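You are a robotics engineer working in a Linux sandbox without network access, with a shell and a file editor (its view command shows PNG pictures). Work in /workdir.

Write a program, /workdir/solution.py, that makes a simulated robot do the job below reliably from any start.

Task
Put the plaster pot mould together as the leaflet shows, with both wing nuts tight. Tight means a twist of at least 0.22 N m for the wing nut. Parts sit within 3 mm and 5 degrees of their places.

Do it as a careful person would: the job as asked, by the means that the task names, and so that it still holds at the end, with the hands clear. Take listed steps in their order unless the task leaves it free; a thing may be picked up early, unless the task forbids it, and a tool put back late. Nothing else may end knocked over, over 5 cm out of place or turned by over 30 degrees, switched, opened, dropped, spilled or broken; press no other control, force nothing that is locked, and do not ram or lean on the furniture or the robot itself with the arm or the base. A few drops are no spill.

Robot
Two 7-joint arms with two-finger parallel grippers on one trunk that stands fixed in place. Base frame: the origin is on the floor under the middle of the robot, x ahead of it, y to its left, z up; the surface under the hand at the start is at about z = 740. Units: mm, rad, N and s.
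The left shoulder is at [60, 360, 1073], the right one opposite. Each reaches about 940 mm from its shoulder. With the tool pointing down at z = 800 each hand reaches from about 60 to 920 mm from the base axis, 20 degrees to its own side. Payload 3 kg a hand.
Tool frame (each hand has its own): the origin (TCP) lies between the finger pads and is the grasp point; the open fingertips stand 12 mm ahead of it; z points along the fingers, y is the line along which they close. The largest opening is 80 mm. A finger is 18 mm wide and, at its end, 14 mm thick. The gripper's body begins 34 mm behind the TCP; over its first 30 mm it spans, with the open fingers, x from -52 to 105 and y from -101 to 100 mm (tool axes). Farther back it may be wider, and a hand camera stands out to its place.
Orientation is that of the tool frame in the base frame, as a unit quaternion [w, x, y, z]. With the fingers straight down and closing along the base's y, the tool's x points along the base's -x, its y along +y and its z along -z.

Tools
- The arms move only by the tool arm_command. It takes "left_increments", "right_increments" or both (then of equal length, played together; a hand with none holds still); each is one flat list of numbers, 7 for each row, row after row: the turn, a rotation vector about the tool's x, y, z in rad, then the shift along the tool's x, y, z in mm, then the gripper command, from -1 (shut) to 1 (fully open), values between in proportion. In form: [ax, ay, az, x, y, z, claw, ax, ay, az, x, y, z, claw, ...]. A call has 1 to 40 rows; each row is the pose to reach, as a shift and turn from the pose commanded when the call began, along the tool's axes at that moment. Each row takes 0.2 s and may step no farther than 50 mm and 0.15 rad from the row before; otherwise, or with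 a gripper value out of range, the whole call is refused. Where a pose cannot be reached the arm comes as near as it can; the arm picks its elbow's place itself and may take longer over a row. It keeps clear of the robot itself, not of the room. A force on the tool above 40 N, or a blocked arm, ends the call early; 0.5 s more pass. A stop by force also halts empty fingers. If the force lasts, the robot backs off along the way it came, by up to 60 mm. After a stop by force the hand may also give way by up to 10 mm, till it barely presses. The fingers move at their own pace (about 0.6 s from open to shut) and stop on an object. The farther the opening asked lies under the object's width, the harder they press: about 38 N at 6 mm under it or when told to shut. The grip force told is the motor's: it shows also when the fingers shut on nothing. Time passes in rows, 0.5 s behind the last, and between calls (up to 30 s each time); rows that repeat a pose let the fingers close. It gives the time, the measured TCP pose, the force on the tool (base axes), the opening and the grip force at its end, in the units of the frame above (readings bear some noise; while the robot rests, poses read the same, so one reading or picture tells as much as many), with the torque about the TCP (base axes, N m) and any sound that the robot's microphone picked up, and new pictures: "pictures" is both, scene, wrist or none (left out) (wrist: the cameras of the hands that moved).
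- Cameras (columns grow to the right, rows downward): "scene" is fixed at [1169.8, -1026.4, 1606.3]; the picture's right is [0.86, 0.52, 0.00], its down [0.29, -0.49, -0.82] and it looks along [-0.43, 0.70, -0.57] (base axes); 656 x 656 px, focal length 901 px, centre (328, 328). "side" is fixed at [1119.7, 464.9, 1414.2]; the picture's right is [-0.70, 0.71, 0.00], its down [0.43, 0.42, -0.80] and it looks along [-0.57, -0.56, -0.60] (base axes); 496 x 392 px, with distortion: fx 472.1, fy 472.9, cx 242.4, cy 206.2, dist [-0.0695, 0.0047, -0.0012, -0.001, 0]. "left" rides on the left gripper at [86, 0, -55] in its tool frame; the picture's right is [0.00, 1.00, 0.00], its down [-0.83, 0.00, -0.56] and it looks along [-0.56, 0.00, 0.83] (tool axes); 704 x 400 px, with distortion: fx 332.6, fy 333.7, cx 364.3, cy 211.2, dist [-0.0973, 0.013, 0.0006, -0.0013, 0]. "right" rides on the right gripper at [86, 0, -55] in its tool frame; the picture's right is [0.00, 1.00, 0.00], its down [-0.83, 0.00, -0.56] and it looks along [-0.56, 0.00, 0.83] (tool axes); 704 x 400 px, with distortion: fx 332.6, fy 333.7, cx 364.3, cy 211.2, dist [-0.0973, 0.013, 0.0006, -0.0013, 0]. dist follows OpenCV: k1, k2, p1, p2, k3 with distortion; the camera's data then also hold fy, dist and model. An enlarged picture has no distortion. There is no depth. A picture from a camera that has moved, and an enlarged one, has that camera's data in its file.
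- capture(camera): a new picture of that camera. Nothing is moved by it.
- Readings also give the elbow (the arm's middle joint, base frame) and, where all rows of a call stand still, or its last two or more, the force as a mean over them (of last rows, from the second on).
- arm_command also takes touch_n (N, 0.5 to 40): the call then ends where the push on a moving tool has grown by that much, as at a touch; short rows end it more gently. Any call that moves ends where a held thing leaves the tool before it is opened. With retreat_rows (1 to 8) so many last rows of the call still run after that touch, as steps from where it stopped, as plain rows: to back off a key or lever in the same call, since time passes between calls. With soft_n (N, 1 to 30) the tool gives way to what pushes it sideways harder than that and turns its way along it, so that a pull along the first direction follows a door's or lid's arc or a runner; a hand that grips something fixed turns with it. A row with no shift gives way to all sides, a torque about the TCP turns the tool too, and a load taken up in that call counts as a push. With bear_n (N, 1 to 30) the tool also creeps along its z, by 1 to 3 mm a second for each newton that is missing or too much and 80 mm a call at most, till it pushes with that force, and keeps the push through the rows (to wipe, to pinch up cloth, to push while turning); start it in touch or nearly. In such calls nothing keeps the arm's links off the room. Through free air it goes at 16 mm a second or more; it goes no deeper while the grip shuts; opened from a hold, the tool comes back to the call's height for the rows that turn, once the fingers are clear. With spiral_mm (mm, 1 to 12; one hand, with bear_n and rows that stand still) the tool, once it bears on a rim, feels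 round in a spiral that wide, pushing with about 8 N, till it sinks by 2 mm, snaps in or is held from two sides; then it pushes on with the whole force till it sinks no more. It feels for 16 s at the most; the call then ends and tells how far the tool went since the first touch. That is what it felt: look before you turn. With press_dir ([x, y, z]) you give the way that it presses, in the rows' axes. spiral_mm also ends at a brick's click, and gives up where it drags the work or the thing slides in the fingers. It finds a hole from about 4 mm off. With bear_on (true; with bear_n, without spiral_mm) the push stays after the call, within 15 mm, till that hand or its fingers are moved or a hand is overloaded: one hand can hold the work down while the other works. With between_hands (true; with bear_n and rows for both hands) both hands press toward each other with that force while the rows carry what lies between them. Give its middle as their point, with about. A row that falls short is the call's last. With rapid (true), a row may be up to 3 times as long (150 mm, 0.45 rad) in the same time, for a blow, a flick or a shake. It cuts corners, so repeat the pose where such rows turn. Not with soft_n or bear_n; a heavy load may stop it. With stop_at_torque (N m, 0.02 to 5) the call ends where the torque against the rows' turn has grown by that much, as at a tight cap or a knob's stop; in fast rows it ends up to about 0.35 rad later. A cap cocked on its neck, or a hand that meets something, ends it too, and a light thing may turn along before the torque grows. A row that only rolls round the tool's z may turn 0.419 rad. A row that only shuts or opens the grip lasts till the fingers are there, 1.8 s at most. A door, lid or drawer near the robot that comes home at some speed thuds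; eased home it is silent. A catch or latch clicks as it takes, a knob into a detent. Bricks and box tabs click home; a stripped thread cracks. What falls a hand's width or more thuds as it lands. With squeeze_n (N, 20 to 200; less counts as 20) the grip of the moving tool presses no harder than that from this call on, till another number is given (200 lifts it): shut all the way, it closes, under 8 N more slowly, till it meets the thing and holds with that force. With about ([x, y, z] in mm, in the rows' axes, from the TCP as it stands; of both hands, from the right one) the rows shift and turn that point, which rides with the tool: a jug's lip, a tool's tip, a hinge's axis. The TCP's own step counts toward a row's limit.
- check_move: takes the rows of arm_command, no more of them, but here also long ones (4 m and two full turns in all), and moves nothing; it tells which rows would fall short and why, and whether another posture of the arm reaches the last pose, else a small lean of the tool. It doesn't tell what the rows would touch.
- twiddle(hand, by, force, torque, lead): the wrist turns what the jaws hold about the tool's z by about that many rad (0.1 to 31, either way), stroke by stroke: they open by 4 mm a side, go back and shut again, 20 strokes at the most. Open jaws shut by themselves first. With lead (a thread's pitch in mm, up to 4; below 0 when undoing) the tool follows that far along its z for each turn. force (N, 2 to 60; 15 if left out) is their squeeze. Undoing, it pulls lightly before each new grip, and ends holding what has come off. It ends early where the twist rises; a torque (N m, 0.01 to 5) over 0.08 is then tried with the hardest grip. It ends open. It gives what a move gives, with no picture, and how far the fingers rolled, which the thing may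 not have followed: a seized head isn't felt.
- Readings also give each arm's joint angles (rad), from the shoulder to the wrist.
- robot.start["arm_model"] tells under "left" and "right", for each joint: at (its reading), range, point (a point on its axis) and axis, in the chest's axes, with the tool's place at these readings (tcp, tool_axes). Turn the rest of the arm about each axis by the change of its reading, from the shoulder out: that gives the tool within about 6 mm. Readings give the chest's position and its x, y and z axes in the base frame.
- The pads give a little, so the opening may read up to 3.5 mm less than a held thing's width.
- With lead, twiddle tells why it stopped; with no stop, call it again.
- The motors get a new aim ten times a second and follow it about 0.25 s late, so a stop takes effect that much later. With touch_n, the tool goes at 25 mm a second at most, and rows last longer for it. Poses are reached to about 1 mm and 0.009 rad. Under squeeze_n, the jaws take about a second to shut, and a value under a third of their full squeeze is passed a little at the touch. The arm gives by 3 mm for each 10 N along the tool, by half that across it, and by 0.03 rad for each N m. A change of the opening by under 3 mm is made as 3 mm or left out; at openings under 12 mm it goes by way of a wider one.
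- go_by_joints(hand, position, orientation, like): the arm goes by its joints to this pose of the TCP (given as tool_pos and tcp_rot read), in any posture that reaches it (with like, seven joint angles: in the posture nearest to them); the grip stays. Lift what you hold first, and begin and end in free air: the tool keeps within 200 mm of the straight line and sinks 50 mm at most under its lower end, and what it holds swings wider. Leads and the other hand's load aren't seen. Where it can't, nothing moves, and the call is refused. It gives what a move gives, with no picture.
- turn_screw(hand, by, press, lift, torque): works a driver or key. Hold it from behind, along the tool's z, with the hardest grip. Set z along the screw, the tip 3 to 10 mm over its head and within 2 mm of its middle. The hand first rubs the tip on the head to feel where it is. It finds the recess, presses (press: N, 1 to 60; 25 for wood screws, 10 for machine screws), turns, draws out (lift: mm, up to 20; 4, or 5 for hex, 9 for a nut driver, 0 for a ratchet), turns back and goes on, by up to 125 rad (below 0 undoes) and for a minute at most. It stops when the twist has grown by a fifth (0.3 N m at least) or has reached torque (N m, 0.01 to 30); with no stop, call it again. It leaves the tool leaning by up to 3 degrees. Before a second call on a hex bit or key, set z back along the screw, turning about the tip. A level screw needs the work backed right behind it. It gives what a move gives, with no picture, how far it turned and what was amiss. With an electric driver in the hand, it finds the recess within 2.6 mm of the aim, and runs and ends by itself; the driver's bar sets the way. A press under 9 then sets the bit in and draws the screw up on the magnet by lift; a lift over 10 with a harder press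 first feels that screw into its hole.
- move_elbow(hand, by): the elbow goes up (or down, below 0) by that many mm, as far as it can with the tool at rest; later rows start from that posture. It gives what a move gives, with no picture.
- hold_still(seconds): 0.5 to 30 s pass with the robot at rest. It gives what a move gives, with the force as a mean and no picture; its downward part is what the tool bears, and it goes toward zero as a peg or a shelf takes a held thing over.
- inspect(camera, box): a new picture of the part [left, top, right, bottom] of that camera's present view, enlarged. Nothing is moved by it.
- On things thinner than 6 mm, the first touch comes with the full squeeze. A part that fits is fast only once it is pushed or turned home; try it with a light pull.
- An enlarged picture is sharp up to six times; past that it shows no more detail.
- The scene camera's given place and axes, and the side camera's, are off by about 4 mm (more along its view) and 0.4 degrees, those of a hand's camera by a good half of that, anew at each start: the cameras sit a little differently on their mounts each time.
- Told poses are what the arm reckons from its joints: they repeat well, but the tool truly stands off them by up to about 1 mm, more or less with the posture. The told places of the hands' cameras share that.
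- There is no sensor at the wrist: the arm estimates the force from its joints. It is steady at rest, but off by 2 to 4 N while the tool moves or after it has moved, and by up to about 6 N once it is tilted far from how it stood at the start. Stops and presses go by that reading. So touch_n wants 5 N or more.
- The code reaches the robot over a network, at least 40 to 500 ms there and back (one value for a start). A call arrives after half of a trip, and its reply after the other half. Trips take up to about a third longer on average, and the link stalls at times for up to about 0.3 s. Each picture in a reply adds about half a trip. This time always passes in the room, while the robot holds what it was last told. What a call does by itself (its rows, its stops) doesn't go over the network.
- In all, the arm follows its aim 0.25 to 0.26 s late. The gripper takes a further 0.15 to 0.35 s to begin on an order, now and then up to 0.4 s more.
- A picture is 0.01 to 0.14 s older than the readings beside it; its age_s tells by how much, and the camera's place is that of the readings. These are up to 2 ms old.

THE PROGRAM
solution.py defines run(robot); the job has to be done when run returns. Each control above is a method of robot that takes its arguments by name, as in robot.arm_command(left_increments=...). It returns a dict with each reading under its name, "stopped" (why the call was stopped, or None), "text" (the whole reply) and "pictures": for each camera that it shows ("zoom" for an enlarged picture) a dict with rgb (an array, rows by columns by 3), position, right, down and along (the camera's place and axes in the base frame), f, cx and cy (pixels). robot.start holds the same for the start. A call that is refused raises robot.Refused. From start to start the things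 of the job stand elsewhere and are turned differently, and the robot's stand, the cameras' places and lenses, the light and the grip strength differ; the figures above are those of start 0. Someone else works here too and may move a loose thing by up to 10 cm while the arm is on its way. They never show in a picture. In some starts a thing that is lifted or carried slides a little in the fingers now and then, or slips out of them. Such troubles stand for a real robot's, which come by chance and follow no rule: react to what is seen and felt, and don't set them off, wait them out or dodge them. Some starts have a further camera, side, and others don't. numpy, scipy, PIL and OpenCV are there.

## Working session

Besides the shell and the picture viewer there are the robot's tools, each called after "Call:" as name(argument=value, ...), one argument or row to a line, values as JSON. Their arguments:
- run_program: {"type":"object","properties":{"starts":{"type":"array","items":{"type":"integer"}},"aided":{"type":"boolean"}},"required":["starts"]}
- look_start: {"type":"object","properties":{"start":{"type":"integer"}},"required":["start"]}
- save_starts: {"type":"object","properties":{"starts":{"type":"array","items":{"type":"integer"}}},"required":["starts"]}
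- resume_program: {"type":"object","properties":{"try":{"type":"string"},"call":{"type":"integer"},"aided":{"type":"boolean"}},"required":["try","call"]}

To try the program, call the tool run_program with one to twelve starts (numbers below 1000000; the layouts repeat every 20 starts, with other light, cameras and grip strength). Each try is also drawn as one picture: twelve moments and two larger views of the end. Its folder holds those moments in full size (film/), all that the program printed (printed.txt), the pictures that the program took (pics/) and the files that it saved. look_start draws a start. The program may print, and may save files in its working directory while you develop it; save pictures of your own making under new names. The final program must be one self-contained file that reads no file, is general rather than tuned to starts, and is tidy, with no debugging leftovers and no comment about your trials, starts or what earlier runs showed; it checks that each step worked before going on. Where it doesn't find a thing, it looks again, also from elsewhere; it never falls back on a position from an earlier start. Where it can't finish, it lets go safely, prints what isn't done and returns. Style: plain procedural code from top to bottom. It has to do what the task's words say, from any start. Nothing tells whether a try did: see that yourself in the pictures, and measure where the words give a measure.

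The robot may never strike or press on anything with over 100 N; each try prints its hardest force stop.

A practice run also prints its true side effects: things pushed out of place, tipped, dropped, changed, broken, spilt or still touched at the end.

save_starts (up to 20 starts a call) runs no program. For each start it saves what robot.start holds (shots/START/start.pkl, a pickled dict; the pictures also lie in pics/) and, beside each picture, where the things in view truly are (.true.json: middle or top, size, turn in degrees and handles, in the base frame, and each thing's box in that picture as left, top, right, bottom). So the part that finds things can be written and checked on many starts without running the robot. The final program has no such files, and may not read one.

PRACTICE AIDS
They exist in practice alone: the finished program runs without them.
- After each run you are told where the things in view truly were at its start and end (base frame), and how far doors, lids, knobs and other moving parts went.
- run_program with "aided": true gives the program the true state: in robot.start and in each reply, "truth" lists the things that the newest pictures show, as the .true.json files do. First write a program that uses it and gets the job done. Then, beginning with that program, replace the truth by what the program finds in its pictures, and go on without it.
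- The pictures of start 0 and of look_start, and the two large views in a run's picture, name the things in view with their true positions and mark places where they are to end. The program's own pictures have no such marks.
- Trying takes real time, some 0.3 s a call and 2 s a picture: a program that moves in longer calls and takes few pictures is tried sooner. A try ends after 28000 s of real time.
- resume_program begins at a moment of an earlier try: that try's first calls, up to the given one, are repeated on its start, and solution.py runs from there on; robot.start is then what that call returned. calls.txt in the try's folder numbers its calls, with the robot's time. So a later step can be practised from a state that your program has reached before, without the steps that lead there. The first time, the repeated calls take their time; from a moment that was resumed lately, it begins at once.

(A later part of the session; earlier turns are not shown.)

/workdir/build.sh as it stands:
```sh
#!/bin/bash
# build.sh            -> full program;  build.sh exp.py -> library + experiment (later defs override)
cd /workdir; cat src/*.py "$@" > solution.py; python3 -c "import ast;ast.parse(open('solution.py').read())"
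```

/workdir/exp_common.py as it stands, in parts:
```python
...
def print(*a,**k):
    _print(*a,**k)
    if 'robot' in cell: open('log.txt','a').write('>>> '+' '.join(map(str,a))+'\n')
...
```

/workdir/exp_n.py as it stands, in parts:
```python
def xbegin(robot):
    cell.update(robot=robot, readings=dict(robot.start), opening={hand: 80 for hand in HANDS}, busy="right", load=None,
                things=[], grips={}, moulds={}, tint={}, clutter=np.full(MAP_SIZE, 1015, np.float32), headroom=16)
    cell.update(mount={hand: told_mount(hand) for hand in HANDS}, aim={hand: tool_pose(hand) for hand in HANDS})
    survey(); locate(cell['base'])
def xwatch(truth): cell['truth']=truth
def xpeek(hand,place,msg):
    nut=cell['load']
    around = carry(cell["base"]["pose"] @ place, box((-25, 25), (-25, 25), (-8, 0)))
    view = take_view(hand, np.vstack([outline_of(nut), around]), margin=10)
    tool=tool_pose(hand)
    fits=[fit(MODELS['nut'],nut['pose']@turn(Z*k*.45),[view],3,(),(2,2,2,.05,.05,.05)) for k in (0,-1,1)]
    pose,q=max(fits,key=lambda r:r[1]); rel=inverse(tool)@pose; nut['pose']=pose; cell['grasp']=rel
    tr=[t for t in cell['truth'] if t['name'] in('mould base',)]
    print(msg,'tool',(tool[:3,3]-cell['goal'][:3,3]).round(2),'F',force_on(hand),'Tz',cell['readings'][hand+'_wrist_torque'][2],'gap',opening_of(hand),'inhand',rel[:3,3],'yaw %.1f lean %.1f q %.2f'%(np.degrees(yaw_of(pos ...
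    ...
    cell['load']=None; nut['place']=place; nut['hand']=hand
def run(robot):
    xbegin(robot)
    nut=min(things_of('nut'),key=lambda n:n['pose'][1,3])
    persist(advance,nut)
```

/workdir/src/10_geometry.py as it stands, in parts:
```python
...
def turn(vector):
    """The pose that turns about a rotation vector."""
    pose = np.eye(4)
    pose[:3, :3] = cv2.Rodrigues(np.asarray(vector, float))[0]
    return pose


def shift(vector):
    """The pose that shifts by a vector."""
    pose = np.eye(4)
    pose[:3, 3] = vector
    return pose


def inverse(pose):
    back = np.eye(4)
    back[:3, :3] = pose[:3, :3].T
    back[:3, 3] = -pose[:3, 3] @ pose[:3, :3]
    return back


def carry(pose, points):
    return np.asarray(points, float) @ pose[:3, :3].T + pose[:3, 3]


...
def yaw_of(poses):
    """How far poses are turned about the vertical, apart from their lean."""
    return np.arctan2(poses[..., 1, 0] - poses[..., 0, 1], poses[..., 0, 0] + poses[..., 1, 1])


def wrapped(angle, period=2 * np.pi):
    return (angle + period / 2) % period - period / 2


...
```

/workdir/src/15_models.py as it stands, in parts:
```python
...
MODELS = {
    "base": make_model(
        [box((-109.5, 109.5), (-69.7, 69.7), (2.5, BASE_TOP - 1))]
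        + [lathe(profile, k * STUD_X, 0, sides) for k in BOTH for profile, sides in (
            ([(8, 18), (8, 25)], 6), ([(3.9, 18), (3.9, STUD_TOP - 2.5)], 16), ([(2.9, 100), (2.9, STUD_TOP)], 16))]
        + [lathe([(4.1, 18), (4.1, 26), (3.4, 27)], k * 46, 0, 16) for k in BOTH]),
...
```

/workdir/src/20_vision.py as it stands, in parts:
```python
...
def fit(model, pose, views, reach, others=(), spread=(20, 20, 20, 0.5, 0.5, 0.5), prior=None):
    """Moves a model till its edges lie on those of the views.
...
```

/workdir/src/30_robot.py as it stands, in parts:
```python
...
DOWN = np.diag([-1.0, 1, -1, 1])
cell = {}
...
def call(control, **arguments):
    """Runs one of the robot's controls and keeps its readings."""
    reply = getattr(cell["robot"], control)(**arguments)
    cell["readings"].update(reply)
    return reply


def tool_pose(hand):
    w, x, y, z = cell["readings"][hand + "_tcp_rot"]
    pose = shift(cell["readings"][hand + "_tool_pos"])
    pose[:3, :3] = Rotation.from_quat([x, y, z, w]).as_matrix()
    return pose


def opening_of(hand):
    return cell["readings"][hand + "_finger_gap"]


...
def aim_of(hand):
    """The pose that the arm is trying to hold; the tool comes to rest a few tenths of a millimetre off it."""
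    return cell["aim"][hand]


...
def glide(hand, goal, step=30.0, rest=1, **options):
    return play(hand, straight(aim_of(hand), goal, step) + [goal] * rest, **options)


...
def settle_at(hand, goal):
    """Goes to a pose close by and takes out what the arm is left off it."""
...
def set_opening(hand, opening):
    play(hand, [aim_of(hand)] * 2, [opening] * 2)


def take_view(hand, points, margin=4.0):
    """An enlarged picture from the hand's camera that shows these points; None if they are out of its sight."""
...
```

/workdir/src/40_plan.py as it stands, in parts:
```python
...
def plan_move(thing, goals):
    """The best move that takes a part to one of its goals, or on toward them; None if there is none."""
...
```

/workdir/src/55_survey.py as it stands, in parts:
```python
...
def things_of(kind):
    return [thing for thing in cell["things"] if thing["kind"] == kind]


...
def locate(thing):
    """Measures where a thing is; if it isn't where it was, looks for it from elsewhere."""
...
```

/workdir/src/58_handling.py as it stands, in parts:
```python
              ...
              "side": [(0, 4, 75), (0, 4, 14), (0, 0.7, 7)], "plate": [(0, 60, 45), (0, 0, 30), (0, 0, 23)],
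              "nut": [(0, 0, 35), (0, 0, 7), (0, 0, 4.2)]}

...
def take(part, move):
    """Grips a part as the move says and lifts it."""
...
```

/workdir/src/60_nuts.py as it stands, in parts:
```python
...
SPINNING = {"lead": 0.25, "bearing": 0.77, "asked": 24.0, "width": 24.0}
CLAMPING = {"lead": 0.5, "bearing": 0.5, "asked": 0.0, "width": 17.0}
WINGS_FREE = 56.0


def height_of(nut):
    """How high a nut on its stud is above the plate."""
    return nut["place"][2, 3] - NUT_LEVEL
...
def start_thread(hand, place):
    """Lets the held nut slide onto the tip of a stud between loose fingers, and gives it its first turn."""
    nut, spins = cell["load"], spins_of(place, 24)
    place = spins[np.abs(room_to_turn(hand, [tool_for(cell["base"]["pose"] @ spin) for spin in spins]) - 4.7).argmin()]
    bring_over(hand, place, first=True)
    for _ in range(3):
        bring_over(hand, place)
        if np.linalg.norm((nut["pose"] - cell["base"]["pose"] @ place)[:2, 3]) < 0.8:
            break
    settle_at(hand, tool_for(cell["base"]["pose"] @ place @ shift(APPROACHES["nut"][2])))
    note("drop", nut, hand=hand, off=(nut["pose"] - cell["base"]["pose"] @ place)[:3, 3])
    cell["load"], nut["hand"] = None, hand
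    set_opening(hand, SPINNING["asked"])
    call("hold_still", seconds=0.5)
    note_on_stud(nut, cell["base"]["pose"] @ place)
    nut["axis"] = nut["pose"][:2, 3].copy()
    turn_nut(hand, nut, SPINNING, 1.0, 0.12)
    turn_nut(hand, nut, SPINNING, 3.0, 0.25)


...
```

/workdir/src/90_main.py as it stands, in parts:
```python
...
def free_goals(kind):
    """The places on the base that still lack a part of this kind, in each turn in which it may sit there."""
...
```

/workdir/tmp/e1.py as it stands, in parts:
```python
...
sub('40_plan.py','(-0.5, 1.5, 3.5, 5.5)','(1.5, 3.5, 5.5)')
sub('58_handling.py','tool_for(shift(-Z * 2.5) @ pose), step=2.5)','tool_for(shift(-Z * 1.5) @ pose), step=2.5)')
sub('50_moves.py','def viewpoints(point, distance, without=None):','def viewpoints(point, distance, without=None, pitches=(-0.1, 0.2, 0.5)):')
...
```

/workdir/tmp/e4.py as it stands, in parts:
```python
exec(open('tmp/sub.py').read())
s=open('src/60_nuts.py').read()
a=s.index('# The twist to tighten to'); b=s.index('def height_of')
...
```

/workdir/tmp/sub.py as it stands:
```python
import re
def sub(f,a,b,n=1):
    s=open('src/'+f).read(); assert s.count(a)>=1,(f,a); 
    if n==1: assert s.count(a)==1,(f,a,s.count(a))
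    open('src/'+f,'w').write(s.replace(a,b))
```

Call:
run_program(
  starts=[35],
  aided=true,
)

```text
start 35: the program ran to its end; ended at 240 s after 158 calls; force stops 0; side effects: mould nut1 is still touched; picture: runs/042_start35/film.png
truly, at the start (base frame, mm): mould base middle [665.0, -27.0, 794.0], turned -180.0 degrees; plaster foot piece middle [639.0, 243.0, 763.0], turned -85.0 degrees; drain pin middle [662.0, 340.0, 764.0], turned 16.0 degrees; plaster side piece middle [719.0, 250.0, 775.0], turned 95.0 degrees; drain pin middle [681.0, 164.0, 764.0], turned 89.0 degrees; plaster side piece middle [632.0, -196.0, 775.0], turned -108.0 degrees; pouring plate middle [735.0, -260.0, 767.0], turned -90.0 degrees; wing nut middle [541.0, -223.0, 760.0], turned -76.0 degrees; wing nut middle [543.0, -401.0, 751.0], turned -177.0 degrees; ware board middle [644.0, 244.0, 752.0], turned -85.0 degrees; ware board middle [660.0, -260.0, 750.0], turned -90.0 degrees; tea towel middle [633.0, -554.0, 758.0], its own corners [[626.0, -541.0, 741.0], [580.0, -646.0, 745.0], [589.0, -639.0, 754.0], [741.0, -478.0, 741.0]], 30% lying open
truly, at the end (base frame, mm): mould base middle [660.0, -3.0, 794.0], turned -160.0 degrees; plaster foot piece middle [639.0, 243.0, 763.0], turned -85.0 degrees; drain pin middle [662.0, 340.0, 764.0], turned 16.0 degrees; plaster side piece middle [719.0, 250.0, 775.0], turned 95.0 degrees; drain pin middle [681.0, 164.0, 764.0], turned 89.0 degrees; plaster side piece middle [632.0, -196.0, 775.0], turned -108.0 degrees; pouring plate middle [735.0, -260.0, 767.0], turned -90.0 degrees; wing nut middle [541.0, -223.0, 760.0], turned -76.0 degrees; wing nut middle [585.0, -30.0, 870.0],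 turned 20.0 degrees; ware board middle [660.0, -260.0, 750.0], turned -90.0 degrees; ware board middle [644.0, 244.0, 752.0], turned -85.0 degrees; leaflet middle [900.0, -21.0, 873.0], turned -90.0 degrees
truly, parts that move: pink mailer left inner wall turns from 90 (shut) to 0 (open) degrees: 0 at the start, 0 to 0 on the way, 0 at the end; pink mailer left wall top turns from 90 (shut) to 0 (open) degrees: 0 at the start, 0 to 0 on the way, 0 at the end; pink mailer left back ear turns from 90 (shut) to 0 (open) degrees: 0 at the start, 0 to 0 on the way, 0 at the end; pink mailer left outer wall turns from 90 (shut) to 0 (open) degrees: -0 at the start, -0 to -0 on the way, -0 at the end; pink mailer left lid wing turns from 90 (shut) to 0 (open) degrees: 0 at the start, 0 to 0 on the way, 0 at the end
 0.04 15.68] yaw 0.5 lean 0.5 q 0.60 z 847.23 [([665.0, -29.0, 794.0], 0)] {}
dz 0.0 tool [ 2.03 -1.43  0.54] F [-2.3 -0.4 -0.8] Tz -0.24 gap 17.1 inhand [-2.62  0.01 15.72] yaw 0.4 lean 0.6 q 0.59 z 847.19 [([665.0, -29.0, 794.0], 0)] {}
dz -0.5 tool [ 1.93 -1.43  0.44] F [ 0.  -0.1 -0.2] Tz -0.2 gap 17.1 inhand [-2.58  0.03 15.7 ] yaw 0.5 lean 0.6 q 0.61 z 847.12 [([665.0, -29.0, 794.0], 0)] {}
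dz -1.5 tool [ 2.03 -1.43  0.34] F [-1.1 -1.   4.6] Tz -0.11 gap 17.1 inhand [-2.71  0.03 15.77] yaw 0.6 lean 0.9 q 0.61 z 846.97 [([665.0, -29.0, 794.0], 0)] {}
dz 0.0 tool [ 1.93 -1.33  0.44] F [-2.3 -1.2  4.9] Tz -0.13 gap 17.1 inhand [-2.43  0.03 15.68] yaw 0.6 lean 0.2 q 0.60 z 847.12 [([665.0, -29.0, 794.0], 0)] {}
dz 1.0 tool [ 1.93 -1.33  0.44] F [-1.2 -0.6  3.3] Tz -0.14 gap 17.1 inhand [-2.36 -0.   15.66] yaw 0.5 lean 0.3 q 0.59 z 847.13 [([665.0, -29.0, 794.0], 0)] {}
dz 2.0 tool [ 1.93 -1.33  0.44] F [ 2.2 -0.7  0.7] Tz -0.11 gap 17.1 inhand [-2.1   0.02 15.55] yaw 0.3 lean 1.0 q 0.58 z 847.23 [([665.0, -29.0, 794.0], 0)] {}
dz 3.0 tool [ 1.03 -1.23  2.94] F [ 0.8 -0.2 -1. ] Tz -0.19 gap 16.7 inhand [-2.77 -0.06 15.99] yaw 0.7 lean 0.4 q 0.63 z 849.34 [([663.0, -29.0, 794.0], 0)] {}
dz 4.0 tool [ 0.83 -1.33  3.34] F [ 0.   0.3 -0.2] Tz -0.07 gap 16.7 inhand [-2.68  0.02 15.92] yaw 0.9 lean 0.5 q 0.63 z 849.81 [([663.0, -29.0, 794.0], 0)] {}
dz 6.0 tool [ 1.53 -1.73  6.04] F [ 0.6  0.1 -0.3] Tz -0.14 gap 16.7 inhand [-2.74 -0.02 15.95] yaw 1.0 lean 0.4 q 0.64 z 852.48 [([663.0, -29.0, 794.0], 0)] {}
undo tool [ 1.23 -1.73  1.34] F [ 0.9  2.1 -2.6] Tz -0.28 gap 16.7 inhand [-3.39  0.06 16.53] yaw 3.5 lean 0.3 q 0.67 z 847.21 [([662.0, -29.0, 794.0], 0)] {}
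undo tool [ 0.83 -1.23  3.54] F [-1.9  1.4  1.8] Tz -0.39 gap 15.2 inhand [-3.18  0.13 18.72] yaw 335.6 lean 0.2 q 0.68 z 847.15 [([662.0, -30.0, 794.0], 0)] {}
undo tool [ 2.13 -3.03  3.24] F [ 2.3 -2.2  2.7] Tz -0.46 gap 16.3 inhand [-0.58  0.16 18.64] yaw 315.5 lean 0.9 q 0.46 z 846.86 [([662.0, -6.0, 794.0], 0)] {}
lift 2.0 tool [ 0.73 -2.13  3.24] F [-0.1 -0.7 -1. ] Tz -0.38 gap 16.3 inhand [-0.33  0.17 18.5 ] yaw 288.8 lean 0.2 q 0.57 z 847.02 [([660.0, -4.0, 794.0], 0)] {}
lift 4.0 tool [ 0.93 -1.43  8.34] F [ 0.9  1.3 -0.7] Tz -0.15 gap 15.2 inhand [-0.59  0.17 19.41] yaw 263.2 lean 0.8 q 0.56 z 851.20 [([660.0, -3.0, 794.0], 0)] {}
lift 8.0 tool [ 0.83 -1.43 16.14] F [ 0.8  1.8 -0.1] Tz -0.18 gap 15.2 inhand [-0.75  0.16 19.52] yaw 263.3 lean 0.9 q 0.59 z 858.89 [([660.0, -3.0, 794.0], 0)] {}
```

```bash
cd /workdir; sed 's/ {}$//; s/\[(\[//; s/)\]//' runs/042_start35/printed.txt | head -32 | cut -c1-170
```

```text
dz 4.5 tool [0.16 0.05 4.76] F [0.8 0.9 0. ] Tz -0.07 gap 17.5 inhand [ 0.11  0.01 14.29] yaw 0.1 lean 0.1 q 0.64 z 852.31 665.0, -27.0, 794.0], 0
dz 3.5 tool [0.16 0.05 3.76] F [ 0.7 -0.4 -0.1] Tz -0.03 gap 17.5 inhand [ 0.18  0.   14.27] yaw 0.1 lean 0.1 q 0.62 z 851.33 665.0, -27.0, 794.0], 0
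dz 3.0 tool [0.16 0.05 3.66] F [0.6 0.7 0.3] Tz -0.03 gap 17.5 inhand [ 0.26 -0.   14.21] yaw 0.3 lean 0.3 q 0.61 z 851.29 665.0, -27.0, 794.0], 0
dz 2.5 tool [0.06 0.15 2.66] F [ 1.1  1.  -0.5] Tz -0.09 gap 17.5 inhand [ 0.07  0.02 14.32] yaw 0.1 lean 0.3 q 0.64 z 850.18 665.0, -27.0, 794.0], 0
dz 2.0 tool [0.06 0.25 1.46] F [0.5 0.8 0. ] Tz -0.03 gap 17.5 inhand [-0.02  0.   14.59] yaw 0.0 lean 0.8 q 0.64 z 848.72 665.0, -27.0, 794.0], 0
dz 1.5 tool [0.06 0.25 1.46] F [ 0.5  0.7 -0.1] Tz -0.03 gap 17.5 inhand [-0.07 -0.   14.6 ] yaw -0.0 lean 0.8 q 0.64 z 848.71 665.0, -27.0, 794.0], 0
dz 1.0 tool [ 0.06 -0.05 -0.04] F [ 0.3  0.9 -2.3] Tz -0.09 gap 17.1 inhand [-0.02  0.   14.76] yaw -0.0 lean 0.6 q 0.64 z 847.04 665.0, -27.0, 794.0], 0
dz 0.5 tool [-0.14  0.05  0.76] F [ 1.1  0.7 -1.1] Tz -0.13 gap 17.1 inhand [ 0.04 -0.01 14.73] yaw -0.1 lean 0.3 q 0.63 z 847.87 665.0, -27.0, 794.0], 0
dz 0.0 tool [-0.14  0.05  0.66] F [-0.1  2.7 -0.1] Tz -0.1 gap 17.1 inhand [ 0.05 -0.02 14.72] yaw -0.1 lean 0.4 q 0.63 z 847.78 665.0, -27.0, 794.0], 0
dz -0.5 tool [-0.24  0.05 -0.04] F [-0.1  0.9 -0.1] Tz -0.2 gap 17.1 inhand [ 0.18 -0.02 14.64] yaw 0.0 lean 0.3 q 0.64 z 847.16 665.0, -27.0, 794.0], 0
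dz -1.5 tool [-0.14  0.05 -0.04] F [-0.5  0.6  2. ] Tz -0.22 gap 17.1 inhand [ 0.29  0.01 14.62] yaw 0.2 lean 0.9 q 0.64 z 847.18 665.0, -27.0, 794.0], 0
dz 0.0 tool [-0.14  0.05 -0.04] F [-0.4  0.8  2. ] Tz -0.21 gap 17.1 inhand [ 0.36 -0.01 14.58] yaw -0.0 lean 0.8 q 0.64 z 847.22 665.0, -27.0, 794.0], 0
dz 1.0 tool [-0.24  0.05 -0.04] F [0.2 1.4 0.3] Tz -0.24 gap 17.1 inhand [ 0.35 -0.02 14.6 ] yaw -0.0 lean 0.6 q 0.66 z 847.19 665.0, -27.0, 794.0], 0
dz 2.0 tool [-0.14  0.25  1.96] F [ 0.8  1.5 -0.4] Tz -0.18 gap 17.1 inhand [ 0.06 -0.01 14.71] yaw -0.1 lean 0.6 q 0.65 z 849.09 665.0, -27.0, 794.0], 0
dz 3.0 tool [-0.24 -0.35  2.96] F [ 0.7 -0.1  0.4] Tz -0.08 gap 17.1 inhand [-0.02  0.04 14.76] yaw 0.2 lean 0.7 q 0.65 z 850.05 665.0, -27.0, 794.0], 0
dz 4.0 tool [ 0.06 -0.55  3.96] F [-0.5  0.3 -1.3] Tz -0.14 gap 17.1 inhand [ 0.26  0.03 14.67] yaw 0.2 lean 0.6 q 0.63 z 851.13 665.0, -27.0, 794.0], 0
dz 6.0 tool [ 0.06 -0.55  5.86] F [ 0.4  0.7 -0.5] Tz -0.18 gap 17.1 inhand [ 0.28  0.04 14.67] yaw 0.3 lean 0.8 q 0.62 z 853.03 665.0, -27.0, 794.0], 0
undo tool [ 0.06 -0.25  2.06] F [-0.6 -0.4  0.1] Tz -0.15 gap 17.1 inhand [ 0.45 -0.01 14.52] yaw 1.0 lean 0.9 q 0.63 z 849.38 665.0, -27.0, 794.0], 0
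undo tool [-0.04  0.35  1.66] F [0.6 0.8 0.2] Tz -0.12 gap 17.1 inhand [ 0.36 -0.07 14.58] yaw 0.3 lean 2.0 q 0.67 z 848.92 665.0, -27.0, 794.0], 0
undo tool [0.06 0.35 1.26] F [0.3 0.  0.8] Tz -0.03 gap 17.1 inhand [ 0.24 -0.07 14.67] yaw 0.2 lean 2.8 q 0.63 z 848.44 665.0, -27.0, 794.0], 0
lift 2.0 tool [0.26 0.05 3.76] F [2.  0.2 0.3] Tz -0.02 gap 17.1 inhand [ 0.24 -0.06 14.68] yaw 0.1 lean 2.8 q 0.61 z 850.93 665.0, -27.0, 794.0], 0
lift 4.0 tool [0.16 0.35 7.36] F [ 2.1  0.4 -1.7] Tz -0.2 gap 17.1 inhand [ 0.28 -0.07 14.66] yaw 0.2 lean 2.8 q 0.64 z 854.54 665.0, -27.0, 794.0], 0
lift 8.0 tool [ 0.86 -0.05 15.36] F [ 0.8  1.1 -1.9] Tz -0.15 gap 17.1 inhand [ 0.36 -0.07 14.61] yaw 0.2 lean 2.8 q 0.64 z 862.60 665.0, -27.0, 794.0], 0
dz 4.5 tool [ 1.33 -1.23  5.04] F [1.1 1.  0. ] Tz -0.12 gap 17.1 inhand [ 0.33 -0.02 14.69] yaw 0.1 lean 0.5 q 0.67 z 852.61 665.0, -27.0, 794.0], 0
dz 3.5 tool [ 1.23 -1.43  3.34] F [ 0.2  0.8 -0.2] Tz -0.17 gap 17.1 inhand [ 0.23 -0.01 14.75] yaw 0.1 lean 0.4 q 0.62 z 850.86 665.0, -27.0, 794.0], 0
dz 3.0 tool [ 1.23 -1.33  2.84] F [ 0.  -0.5 -1.8] Tz -0.17 gap 17.1 inhand [ 0.3  -0.01 14.69] yaw 0.2 lean 0.3 q 0.64 z 850.41 665.0, -27.0, 794.0], 0
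dz 2.5 tool [ 1.23 -1.03  2.54] F [-0.9  0.  -1.5] Tz -0.16 gap 17.1 inhand [ 0.27 -0.01 14.74] yaw 0.1 lean 0.5 q 0.63 z 850.07 665.0, -27.0, 794.0], 0
dz 2.0 tool [ 1.93 -1.43  1.54] F [ 0.2 -0.8  0.1] Tz -0.16 gap 17.1 inhand [ 0.25  0.01 14.73] yaw 0.1 lean 0.5 q 0.62 z 849.08 665.0, -27.0, 794.0], 0
dz 1.5 tool [ 1.93 -1.43  1.54] F [ 0.2 -0.8  0.1] Tz -0.15 gap 17.1 inhand [ 0.27  0.01 14.74] yaw 0.1 lean 0.5 q 0.63 z 849.07 665.0, -27.0, 794.0], 0
dz 1.0 tool [-0.07 -1.63  0.04] F [-3.9 -0.6 -0.7] Tz -0.19 gap 17.1 inhand [-2.64  0.07 15.62] yaw 0.3 lean 1.1 q 0.65 z 846.81 663.0, -29.0, 794.0], 0
dz 0.5 tool [ 2.03 -1.43  0.54] F [-2.3 -0.4 -0.7] Tz -0.23 gap 17.1 inhand [-2.55  0.04 15.68] yaw 0.5 lean 0.5 q 0.60 z 847.23 665.0, -29.0, 794.0], 0
dz 0.0 tool [ 2.03 -1.43  0.54] F [-2.3 -0.4 -0.8] Tz -0.24 gap 17.1 inhand [-2.62  0.01 15.72] yaw 0.4 lean 0.6 q 0.59 z 847.19 665.0, -29.0, 794.0], 0
```

```bash
cd /workdir; python3 - <<'E'
s=open('exp_n.py').read()
s=s[:s.index("def xpeek")]+'''
def run(robot):
    xbegin(robot)
    nut=min(things_of('nut'),key=lambda n:n['pose'][1,3]); locate(nut)
    move=plan_move(nut,[cell["base"]["pose"] @ place for place in free_goals('nut')]); hand=move['hand']
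    take(nut,move); cell['load']=None
    ground=move['start'][2,3]; home=shift([*aim_of(hand)[:2,3],ground+14.8])@turn(Z*yaw_of(aim_of(hand)@DOWN))@DOWN
    V={'A':[24],'B':[20.5],'C':[15.5,19],'D':[15,24]}
    for k in range(56):
        v='ABCD'[k%4]
        settle_at(hand,shift(Z*3)@home); t=tool_pose(hand); g0=opening_of(hand)
        gs=[]
        for o in V[v]: set_opening(hand,o); gs.append((opening_of(hand),cell['readings'][hand+'_grip_force']))
        guess=shift([*t[:2,3],ground])@turn(Z*yaw_of(t@DOWN))
        view=take_view(hand,carry(guess,MODELS['nut']['corners']),margin=8)
        pose,q=max((fit(MODELS['nut'],guess@turn(Z*a)@shift(X*x),[view],2.5,(),(3,3,1,.01,.01,.2)) for a in (0,-.3,.3) for x in (0,-3,3)),key=lambda r:r[1])
        rel=inverse(tool_pose(hand))@pose
        print(v,'g0',g0,gs,'rel',rel[:3,3],'yaw %.1f q %.2f'%(np.degrees(wrapped(yaw_of(pose)-yaw_of(guess))),q))
        if q<.4: break
        set_opening(hand,26)
        glide(hand,shift([*pose[:2,3],ground+14.8])@turn(Z*yaw_of(pose))@DOWN,step=3)
        set_opening(hand,0)
        glide(hand,shift(Z*8)@home,step=4)
'''
open('exp_k.py','w').write(s)
E
./build.sh exp_common.py exp_k.py
```

```text
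(no output)
```

Call:
run_program(
  starts=[35,24],
  aided=true,
)

```text
start 35: the program ran to its end; ended at 340 s after 235 calls; force stops 0; side effects: none; picture: runs/043_start35/film.png
truly, at the start (base frame, mm): mould base middle [665.0, -27.0, 794.0], turned -180.0 degrees; plaster foot piece middle [639.0, 243.0, 763.0], turned -85.0 degrees; drain pin middle [662.0, 340.0, 764.0], turned 16.0 degrees; plaster side piece middle [719.0, 250.0, 775.0], turned 95.0 degrees; drain pin middle [681.0, 164.0, 764.0], turned 89.0 degrees; plaster side piece middle [632.0, -196.0, 775.0], turned -108.0 degrees; pouring plate middle [735.0, -260.0, 767.0], turned -90.0 degrees; wing nut middle [541.0, -223.0, 760.0], turned -76.0 degrees; wing nut middle [543.0, -401.0, 751.0], turned -177.0 degrees; ware board middle [644.0, 244.0, 752.0], turned -85.0 degrees; ware board middle [660.0, -260.0, 750.0], turned -90.0 degrees; tea towel middle [633.0, -554.0, 758.0], its own corners [[626.0, -541.0, 741.0], [580.0, -646.0, 745.0], [589.0, -639.0, 754.0], [741.0, -478.0, 741.0]], 30% lying open
truly, at the end (base frame, mm): mould base middle [665.0, -27.0, 794.0], turned -180.0 degrees; plaster foot piece middle [639.0, 243.0, 763.0], turned -85.0 degrees; drain pin middle [662.0, 340.0, 764.0], turned 16.0 degrees; plaster side piece middle [719.0, 250.0, 775.0], turned 95.0 degrees; drain pin middle [681.0, 164.0, 764.0], turned 89.0 degrees; plaster side piece middle [632.0, -196.0, 775.0], turned -108.0 degrees; pouring plate middle [735.0, -260.0, 767.0], turned -90.0 degrees; wing nut middle [541.0, -223.0, 760.0], turned -76.0 degrees; wing nut middle [542.0, -403.0, 751.0], turned -176.0 degrees; tea towel middle [633.0, -554.0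, 758.0], its own corners [[626.0, -541.0, 741.0], [580.0, -646.0, 745.0], [589.0, -639.0, 754.0], [741.0, -478.0, 741.0]], 30% lying open; ware board middle [660.0, -260.0, 750.0], turned -90.0 degrees; pink mailer left back ear middle [495.0, -826.0, 741.0], turned to 0.0 degrees (shut 90.0, open 0.0); pink mailer left lid wing middle [581.0, -834.0, 741.0], turned to 0.0 degrees (shut 90.0, open 0.0)
truly, parts that move: pink mailer left inner wall turns from 90 (shut) to 0 (open) degrees: 0 at the start, 0 to 0 on the way, 0 at the end; pink mailer left wall top turns from 90 (shut) to 0 (open) degrees: 0 at the start, 0 to 0 on the way, 0 at the end; pink mailer left back ear turns from 90 (shut) to 0 (open) degrees: 0 at the start, 0 to 0 on the way, 0 at the end; pink mailer left outer wall turns from 90 (shut) to 0 (open) degrees: -0 at the start, -0 to -0 on the way, -0 at the end; pink mailer left lid wing turns from 90 (shut) to 0 (open) degrees: 0 at the start, 0 to 0 on the way, 0 at the end
A g0 17.1 [(23.9, 0.0)] rel [-0.48 -0.49 18.43] yaw -1.6 q 0.61
B g0 17.1 [(20.1, 0.0)] rel [-0.55 -0.   18.51] yaw -0.2 q 0.66
C g0 17.1 [(17.1, 21.8), (19.0, 0.0)] rel [ 0.38 -0.42 18.27] yaw -0.6 q 0.67
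D g0 17.1 [(17.1, 21.9), (24.3, 0.1)] rel [-0.21 -0.38 18.5 ] yaw 1.4 q 0.64
A g0 17.1 [(24.3, 0.1)] rel [-0.25  0.01 18.45] yaw -0.5 q 0.66
B g0 17.5 [(20.1, 0.0)] rel [-0.07 -0.46 18.12] yaw -0.6 q 0.66
C g0 17.1 [(17.1, 21.9), (19.4, 0.0)] rel [-0.07 -0.05 18.42] yaw -0.3 q 0.67
D g0 17.1 [(17.1, 21.6), (23.9, 0.0)] rel [-0.03  0.08 18.56] yaw 0.1 q 0.64
A g0 17.1 [(24.3, 0.0)] rel [-0.15  0.44 18.02] yaw -0.1 q 0.66
B g0 17.1 [(20.1, 0.0)] rel [-0.15 -0.26 18.44] yaw -0.2 q 0.68
C g0 17.1 [(17.1, 21.7), (19.4, 0.1)] rel [ 0.59 -0.01 18.67] yaw -0.6 q 0.65
D g0 17.1 [(17.1, 22.1), (23.9, 0.1)] rel [ 1.39 -0.41 18.19] yaw -0.5 q 0.69
A g0 17.1 [(23.9, 0.1)] rel [-0.09 -0.22 18.27] yaw -0.7 q 0.65
B g0 17.1 [(20.1, 0.0)] rel [ 0.28 -1.2  18.24] yaw -1.7 q 0.65
C g0 17.1 [(17.1, 21.8), (19.0, 0.1)] rel [-0.12  0.01 18.69] yaw -0.3 q 0.68
D g0 17.1 [(17.1, 21.8), (24.3, 0.0)] rel [-0.24  0.12 18.19] yaw -0.7 q 0.63
A g0 17.1 [(23.9, 0.0)] rel [-0.24 -0.03 18.46] yaw -0.1 q 0.64
B g0 17.1 [(20.1, 0.1)] rel [ 0.07  0.5  17.94] yaw 0.5 q 0.66
C g0 17.1 [(17.1, 21.5), (19.0, 0.0)] rel [-0.22  0.15 18.52] yaw -0.7 q 0.65
D g0 17.1 [(17.1, 22.3), (23.9, 0.1)] rel [-0.17 -0.03 18.33] yaw 0.1 q 0.66
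A g0 17.1 [(23.9, 0.0)] rel [-0.12 -0.06 18.16] yaw 1.0 q 0.66
B g0 17.1 [(20.1, 0.1)] rel [-0.17  0.01 18.29] yaw -0.5 q 0.65
C g0 17.1 [(17.1, 21.8), (19.0, 0.0)] rel [-0.18 -0.   18.8 ] yaw -0.0 q 0.67
D g0 17.1 [(17.1, 21.8), (24.3, 0.0)] rel [ 0.85 -2.17 18.39] yaw 15.0 q 0.39

start 24: the program ran to its end; ended at 649 s after 482 calls; force stops 0; side effects: mould nut1 is still touched; picture: runs/043_start24/film.png
truly, at the start (base frame, mm): mould base middle [656.0, 71.0, 794.0], turned 11.0 degrees; plaster foot piece middle [649.0, 396.0, 763.0], turned -47.0 degrees; drain pin middle [554.0, 365.0, 764.0], turned 10.0 degrees; plaster side piece middle [762.0, 374.0, 775.0], turned -113.0 degrees; drain pin middle [529.0, 256.0, 755.0], turned -146.0 degrees; plaster side piece middle [574.0, -246.0, 775.0], turned -9.0 degrees; pouring plate middle [722.0, -170.0, 767.0], turned -78.0 degrees; wing nut middle [575.0, -134.0, 760.0], turned 106.0 degrees; wing nut middle [616.0, -347.0, 751.0], turned 83.0 degrees; ware board middle [648.0, -185.0, 750.0], turned -78.0 degrees; ware board middle [660.0, 300.0, 752.0], turned -90.0 degrees; tea towel middle [633.0, -504.0, 758.0], its own corners [[626.0, -491.0, 741.0], [580.0, -596.0, 745.0], [589.0, -589.0, 754.0], [741.0, -428.0, 741.0]], 30% lying open
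truly, at the end (base frame, mm): mould base middle [656.0, 71.0, 794.0], turned 11.0 degrees; plaster foot piece middle [649.0, 396.0, 763.0], turned -47.0 degrees; drain pin middle [554.0, 365.0, 764.0], turned 10.0 degrees; plaster side piece middle [762.0, 374.0, 775.0], turned -113.0 degrees; drain pin middle [529.0, 256.0, 755.0], turned -146.0 degrees; plaster side piece middle [574.0, -246.0, 775.0], turned -9.0 degrees; pouring plate middle [722.0, -170.0, 767.0], turned -78.0 degrees; wing nut middle [575.0, -134.0, 760.0], turned 106.0 degrees; wing nut middle [616.0, -346.0, 760.0], turned 81.0 degrees; tea towel middle [633.0, -504.0, 758.0], its own corners [[626.0, -491.0, 741.0], [580.0, -596.0, 745.0], [589.0, -589.0, 754.0], [741.0, -428.0, 741.0]], 30% lying open; ware board middle [648.0, -185.0, 750.0], turned -78.0 degrees; pink mailer left inner wall middle [410.0, -693.0, 741.0], turned to 0.0 degrees (shut 90.0, open 0.0); ware board middle [660.0, 300.0, 752.0], turned -90.0 degrees; leaflet middle [924.0, -20.0, 873.0], turned -92.0 degrees
truly, parts that move: pink mailer left inner wall turns from 90 (shut) to 0 (open) degrees: 0 at the start, 0 to 0 on the way, 0 at the end
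0.14 -0.11 18.56] yaw 0.8 q 0.67
B g0 17.1 [(20.2, 0.0)] rel [-0.11 -0.13 18.45] yaw 0.1 q 0.70
C g0 17.3 [(17.3, 24.0), (19.3, 0.0)] rel [ 0.07 -0.21 18.37] yaw -1.7 q 0.61
D g0 17.3 [(17.3, 23.7), (24.1, 0.0)] rel [ 0.28  1.19 18.38] yaw -0.6 q 0.62
A g0 16.9 [(23.9, 0.1)] rel [ 0.32 -0.08 18.72] yaw 1.5 q 0.69
B g0 17.3 [(20.2, 0.1)] rel [ 0.27 -0.19 18.04] yaw 0.4 q 0.68
C g0 17.1 [(17.1, 23.9), (19.3, 0.1)] rel [-0.41  0.25 18.09] yaw -1.1 q 0.59
D g0 16.9 [(16.9, 24.1), (23.9, 0.0)] rel [-0.67  0.88 18.3 ] yaw -1.2 q 0.61
A g0 16.9 [(23.9, 0.0)] rel [-1.05 -0.49 18.4 ] yaw 1.2 q 0.69
B g0 17.3 [(20.2, 0.1)] rel [ 0.   -0.08 18.16] yaw 0.2 q 0.69
C g0 17.1 [(17.1, 23.7), (19.1, 0.1)] rel [-0.23  0.1  18.38] yaw -1.0 q 0.60
D g0 16.9 [(16.9, 24.5), (23.9, 0.0)] rel [-0.03  0.56 18.25] yaw 0.1 q 0.62
A g0 17.3 [(24.1, 0.0)] rel [-0.24 -0.15 18.21] yaw 1.4 q 0.66
B g0 16.9 [(20.0, 0.1)] rel [-0.13 -0.15 18.39] yaw 0.4 q 0.69
C g0 16.9 [(16.9, 23.8), (19.3, 0.0)] rel [ 0.27 -0.33 18.25] yaw 0.0 q 0.69
D g0 17.3 [(17.3, 23.7), (24.1, 0.0)] rel [-0.83 -0.2  18.07] yaw 0.3 q 0.70
A g0 16.9 [(23.9, 0.1)] rel [-0.18 -0.25 18.23] yaw 0.2 q 0.69
B g0 17.1 [(20.2, 0.1)] rel [ 0.37 -0.21 18.15] yaw 0.2 q 0.70
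C g0 17.1 [(17.1, 24.3), (19.1, 0.1)] rel [ 0.05  0.09 18.16] yaw -1.4 q 0.61
D g0 17.3 [(17.3, 24.2), (24.1, 0.0)] rel [ 0.01 -0.23 18.75] yaw 0.8 q 0.68
A g0 17.3 [(24.1, 0.1)] rel [ 0.46  0.35 18.05] yaw -1.2 q 0.63
B g0 16.9 [(20.0, 0.1)] rel [ 0.54 -0.11 18.02] yaw 1.6 q 0.67
C g0 17.3 [(17.3, 24.1), (19.3, 0.0)] rel [ 0.93 -0.14 18.45] yaw 0.2 q 0.69
D g0 17.1 [(17.1, 24.4), (24.1, 0.0)] rel [-0.13 -0.17 18.71] yaw 0.3 q 0.71
A g0 17.3 [(24.1, 0.1)] rel [-0.04 -0.15 18.25] yaw 0.3 q 0.70
B g0 16.9 [(20.0, 0.0)] rel [-0.04 -0.1  18.17] yaw 0.4 q 0.69
C g0 17.3 [(17.3, 23.7), (19.3, 0.0)] rel [-0.31 -0.58 18.65] yaw 0.9 q 0.67
D g0 17.3 [(17.3, 24.1), (24.1, 0.1)] rel [-0.48 -0.14 18.2 ] yaw 0.5 q 0.70
A g0 17.1 [(24.1, 0.1)] rel [ 0.44 -0.11 18.09] yaw 0.2 q 0.70
B g0 17.1 [(20.2, 0.0)] rel [ 0.12 -0.14 18.73] yaw 0.2 q 0.70
C g0 17.3 [(17.3, 23.8), (19.3, 0.0)] rel [ 0.01 -0.11 19.03] yaw 0.1 q 0.70
D g0 17.3 [(17.3, 24.1), (24.1, 0.0)] rel [ 0.15 -0.34 18.22] yaw 0.3 q 0.68
A g0 17.1 [(24.1, 0.1)] rel [ 0.88 -2.49 18.35] yaw 14.6 q 0.42
B g0 16.0 [(20.2, 0.0)] rel [-0.31 -0.05 17.94] yaw -23.6 q 0.67
C g0 17.3 [(17.3, 24.2), (19.3, 0.1)] rel [-0.74 -0.55 18.33] yaw 0.4 q 0.66
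D g0 16.9 [(16.9, 24.0), (23.9, 0.0)] rel [ 0.25 -0.08 18.5 ] yaw 0.4 q 0.71
```

```bash
cd /workdir; python3 - <<'E'
import re,numpy as np,collections
d=collections.defaultdict(list)
for f in ('runs/043_start35/printed.txt','runs/043_start24/printed.txt'):
    for l in open(f):
        m=re.match(r'(\w) g0 .* rel \[(.*)\] yaw (\S+) q (\S+)',l)
        if m: d[m[1]].append([*map(float,m[2].split()),float(m[3]),float(m[4])])
for k,v in sorted(d.items()):
    v=np.array(v); r=np.hypot(v[:,0],v[:,1]); print(k,len(v),np.sort(r).round(1)[::-1][:9], 'minq',np.sort(v[:,4])[:2])
E
ls runs/043_start35/pics | tail -3
```

```text
A 20 [2.6 1.2 0.8 0.8 0.7 0.6 0.5 0.5 0.5] minq [0.42 0.61]
B 20 [1.2 1.2 1.2 0.8 0.7 0.6 0.6 0.5 0.5] minq [0.62 0.65]
C 20 [0.9 0.9 0.8 0.7 0.7 0.6 0.6 0.5 0.5] minq [0.59 0.6 ]
D 20 [2.3 1.9 1.7 1.4 1.2 1.1 1.1 0.9 0.6] minq [0.39 0.61]
259_zoom.png
267_zoom.json
267_zoom.png
```

```bash
cd /workdir; python3 - <<'E'
exec(open('tmp/sub.py').read())
sub('60_nuts.py','''    cell["load"], nut["hand"] = None, hand
    set_opening(hand, SPINNING["asked"])
    call("hold_still", seconds=0.5)
''','''    cell["load"], nut["hand"] = None, hand
    for opening in EASING:
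        set_opening(hand, opening)
''')
sub('60_nuts.py','''WINGS_FREE = 56.0
''','''WINGS_FREE = 56.0

# The openings by which a nut is let go; opened at once, the pads would flick it off the stud.
EASING = (15.5, 19.0, SPINNING["asked"])
''')
sub('58_handling.py','(0, 0, 4.2)]','(0, 0, 3.5)]')
E
for f in runs/0[23]*_start*/log.txt runs/04*/log.txt; do grep -H -B2 -A9 "slipped out" $f | grep -v "TRUE\|checkpoint\|close base\|candidate\|shown 0.[0-3]" | sed 's/ all \[.*//; s/runs.//; s/.log.txt.//' | cut -c1-120 | head -14; done | grep -v "refit\|^--\|mould base" | head -70
```

```text
024_start0102 t486 gripped p [ 455.6 -412.7 789.5] F [-0.7 -0.3 1.4] Tz -0.09 gap 13.3 short 0.39 width 14.5
024_start0>>> Trying again: the side slipped out of the fingers.
024_start0108 t536 plan r w14 g[-24. 22. 44.] pitch -7>-0 roll -0.4>1.4 FINAL [639. -78. 782.] lean 0
024_start0110 t551 gripped p [ 435.7 -438.8 788.8] F [-1.8 -0.6 0.1] Tz -0.06 gap 13.3 short 0.76 width 14.5
024_start0127 t602 gripped p [514.9 174.9 775.8] F [-1.3 0.5 0.9] Tz -0.07 gap 57.7 short 0.32 width 58
024_start0>>> Trying again: the plate slipped out of the fingers.
024_start0132 t654 close plate [515.84 161.46 760.9 ] yaw -90.2 lean 0.0 merit 1.8 shown 0.81
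024_start0133 t654 plan l w58 g[ 0. 0. 14.] pitch 0>0 roll -0.4>1.3 FINAL [639. -77. 828.] lean 0
024_start1095 t417 gripped p [ 780.7 -221.3 776.3] F [ 0.8 -0.2 1.5] Tz -0.01 gap 57.6 short 0.51 width 58
024_start10>>> Trying again: the plate slipped out of the fingers.
024_start1098 t440 close plate [ 780.93 -221.54 760.85] yaw -88.4 lean 0.1 merit 1.63 shown 0.45
024_start1099 t440 plan r w58 g[ 0. 0. 14.] pitch 0>0 roll -0.6>1.5 FINAL [677. 34. 828.] lean 0
024_start10101 t452 gripped p [ 781.2 -221.9 775.9] F [-0.7 0.7 2.7] Tz 0.10 gap 57.6 short 0.79 width 58
024_start10114 t502 gripped p [ 624.4 -216.4 764.6] F [ 1.4 2.9 -0.1] Tz 0.02 gap 16.7 short 0.7 width 19.0
024_start10>>> Trying again: the nut slipped out of the fingers.
024_start1377 t365 gripped p [ 466.1 -300.2 794.3] F [0.3 0.1 0.9] Tz 0.05 gap 13.5 short 0.39 width 14.5
024_start13>>> Trying again: the side slipped out of the fingers.
024_start1382 t416 close side [ 428.39 -309.11 768.06] yaw 51.8 lean 90.0 merit 1.63 shown 0.63
024_start1383 t423 plan l w46 g[33. 4. 23.] pitch -23>68 roll -0.5>2.4 stop [ 535. -205. 807.] lean 90
024_start1385 t441 gripped p [ 430.4 -269.7 765.3] F [0.6 1.7 1.3] Tz 0.35 gap 45.6 short 1.18 width 46.0
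024_start545 t221 gripped p [607.9 390.6 776. ] F [1.2 0.9 1.9] Tz -0.04 gap 11.1 short 0.41 width 12
024_start5>>> Trying again: the pin slipped out of the fingers.
024_start552 t270 close pin [623.03 208.08 748.69] yaw 73.6 lean 0.9 merit 1.54 shown 0.42
024_start553 t270 plan l w12 g[ 0. 0. 27.] pitch 1>0 roll 1.2>0.6 FINAL [631. 76. 770.] lean 0
024_start5125 t525 gripped p [ 653.4 -189.8 763.3] F [ 0.6 1. -0.6] Tz 0.10 gap 17.0 short 0.79 width 19.0
024_start5>>> Trying again: the nut slipped out of the fingers.
024_start5128 t542 close nut [ 649.17 -192.52 747.97] yaw 52.9 lean 0.5 merit 1.06 shown 0.57
024_start5129 t542 plan r w19 g[ 0. 0. 15.] pitch 1>-0 roll 0.1>-1.0 FINAL [587. 108. 847.] lean 0
024_start5131 t553 gripped p [ 649.4 -192.7 763.1] F [ 0.4 -0.3 -2.9] Tz 0.01 gap 17.0 short 0.86 width 19.0
024_start7>>> Trying again: the nut isn't to be seen in the fingers.
024_start7>>> Trying again: the nut slipped out of the fingers.
024_start7157 t668 elbow p [ 470.6 -500. 1089.9] F [-1.8 -0.6 -1.8] Tz -0.05 gap 79.6 drop 26.31 q [ 0.6 -0.55 -0.82 2.3
024_start7158 t669 raised p [ 470.7 -499.7 1089.8] F [-0.5 -2.7 -1.3] Tz -0.04 gap 79.6 q [ 0.16 -0.4 -0.45 2.4 -0.19 1.
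026_start10114 t504 gripped p [ 624. -216.2 763.3] F [0.8 2.9 0. ] Tz 0.02 gap 16.8 short 0.07 width 19.0
026_start10>>> Trying again: the nut slipped out of the fingers.
026_start10117 t523 close nut [ 623.14 -194.99 748.22] yaw 20.9 lean 0.5 merit 1.1 shown 0.61
026_start10118 t523 plan r w19 g[ 0. 0. 15.] pitch -0>-0 roll 0.7>1.3 FINAL [597. 44. 847.] lean 0
026_start10120 t536 gripped p [ 622.2 -195.1 763.8] F [0.8 0.1 1.5] Tz 0.17 gap 16.8 short 0.39 width 19.0
026_start1346 t229 gripped p [ 675.9 -172.3 775.6] F [-0.2 -0.2 0.2] Tz 0.07 gap 11.0 short 0.56 width 12
026_start13>>> Trying again: the pin slipped out of the fingers.
026_start1351 t275 close pin [ 647.57 -122.86 745.54] yaw -73.7 lean 91.8 merit 1.27 shown 0.51
026_start1352 t275 plan r w12 g[-13. 0. 23.] pitch 8>7 roll -1.8>0.1 stop [ 572. -193. 755.] lean 90
026_start1354 t288 gripped p [ 625.8 -121. 759.4] F [ 0.1 0.1 -0.3] Tz 0.03 gap 10.1 short 0.38 width 12
026_start13149 t706 gripped p [455.4 331.1 763.3] F [-1.5 0.4 5.2] Tz 0.17 gap 42.0 short -2.1 width 42.6
026_start13>>> Trying again: the nut slipped out of the fingers.
026_start220 t121 gripped p [699.4 362.6 766.4] F [ 1.4 -1.1 -0.1] Tz 0.13 gap 57.8 short 0.38 width 58
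026_start2>>> Trying again: the foot slipped out of the fingers.
026_start223 t145 close foot [702.11 389.01 749.48] yaw -85.2 lean 0.1 merit 1.75 shown 0.8
026_start224 t145 plan l w58 g[28. 0. 17.] pitch 23>23 roll 2.3>1.3 FINAL [632. 170. 761.] lean 0
026_start226 t159 gripped p [704.2 360.6 766.1] F [ 0.8 -2.1 -0.3] Tz 0.06 gap 58.1 short 0.72 width 58
031_start13141 t626 gripped p [455.1 329.2 760.7] F [-1.3 0.8 0.6] Tz 0.14 gap 41.9 short -1.54 width 42.6
031_start13>>> Trying again: the nut slipped out of the fingers.
031_start13146 t658 close nut [577.26 267.42 757.56] yaw 152.6 lean 97.0 shown 0.66
031_start13147 t658 plan l w43 g[ 0. 9. 19.] pitch 44>-35 roll 1.8>-0.9 stop [660. 283. 752.] lean 17
031_start13149 t677 gripped p [586. 284.1 763.9] F [0. 0.4 0.6] Tz 0.33 gap 41.0 short -0.65 width 42.6
031_start13151 t692 down nut [659.93 283.47 750.83] yaw -0.1 lean 16.9 p [661.5 286.1 771.3] F [-2.1 0.9 4.9] Tz 0.27 ga
031_start2185 t804 gripped p [ 615.8 -230.6 762.3] F [ 1.2 0.3 -1.7] Tz 0.02 gap 11.6 short 0.37 width 15.0
031_start2>>> Trying again: the nut slipped out of the fingers.
031_start2188 t824 close nut [ 613.92 -221.33 748. ] yaw -44.9 lean 97.0 shown 0.68
031_start2189 t824 unreachable right [ 607.96 -228.34 762.69]
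031_start2190 t824 unreachable right [ 606.6 -227.06 762.63]
031_start2191 t824 plan r w15 g[ 2. 14. 8.] pitch 9>-10 roll -1.3>1.0 stop [ 530. -301. 749.] lean 97
031_start2193 t839 gripped p [ 607. -227.1 763.1] F [-1. 0.2 0.1] Tz -0.08 gap 11.6 short 0.4 width 15.0
031_start2194 t846 elbow p [ 528.6 -291.4 789. ] F [-0.6 0.3 -1.9] Tz -0.20 gap 11.6 drop 27.45 q [ 1.06 0.55 -0.71 2.46
031_start346 t196 gripped p [644.3 428.6 756.8] F [-1.3 -0.6 2.2] Tz 0.06 gap 10.5 short 0.54 width 12
031_start3>>> Trying again: the pin slipped out of the fingers.
031_start352 t247 close pin [664.3 285.22 754.62] yaw 172.9 lean 92.3 shown 0.64
031_start353 t247 plan l w12 g[-9. 0. 30.] pitch 45>-45 roll 1.3>-0.1 FINAL [664. 39. 769.] lean 0
031_start355 t259 gripped p [689.1 300.9 764.5] F [-0.8 -0.2 1.7] Tz 0.12 gap 10.3 short 0.35 width 12
031_start3182 t715 gripped p [450. 144. 755.] F [-2.4 -1.7 5.3] Tz -0.17 gap 41.1 short -1.03 width 42.6
```

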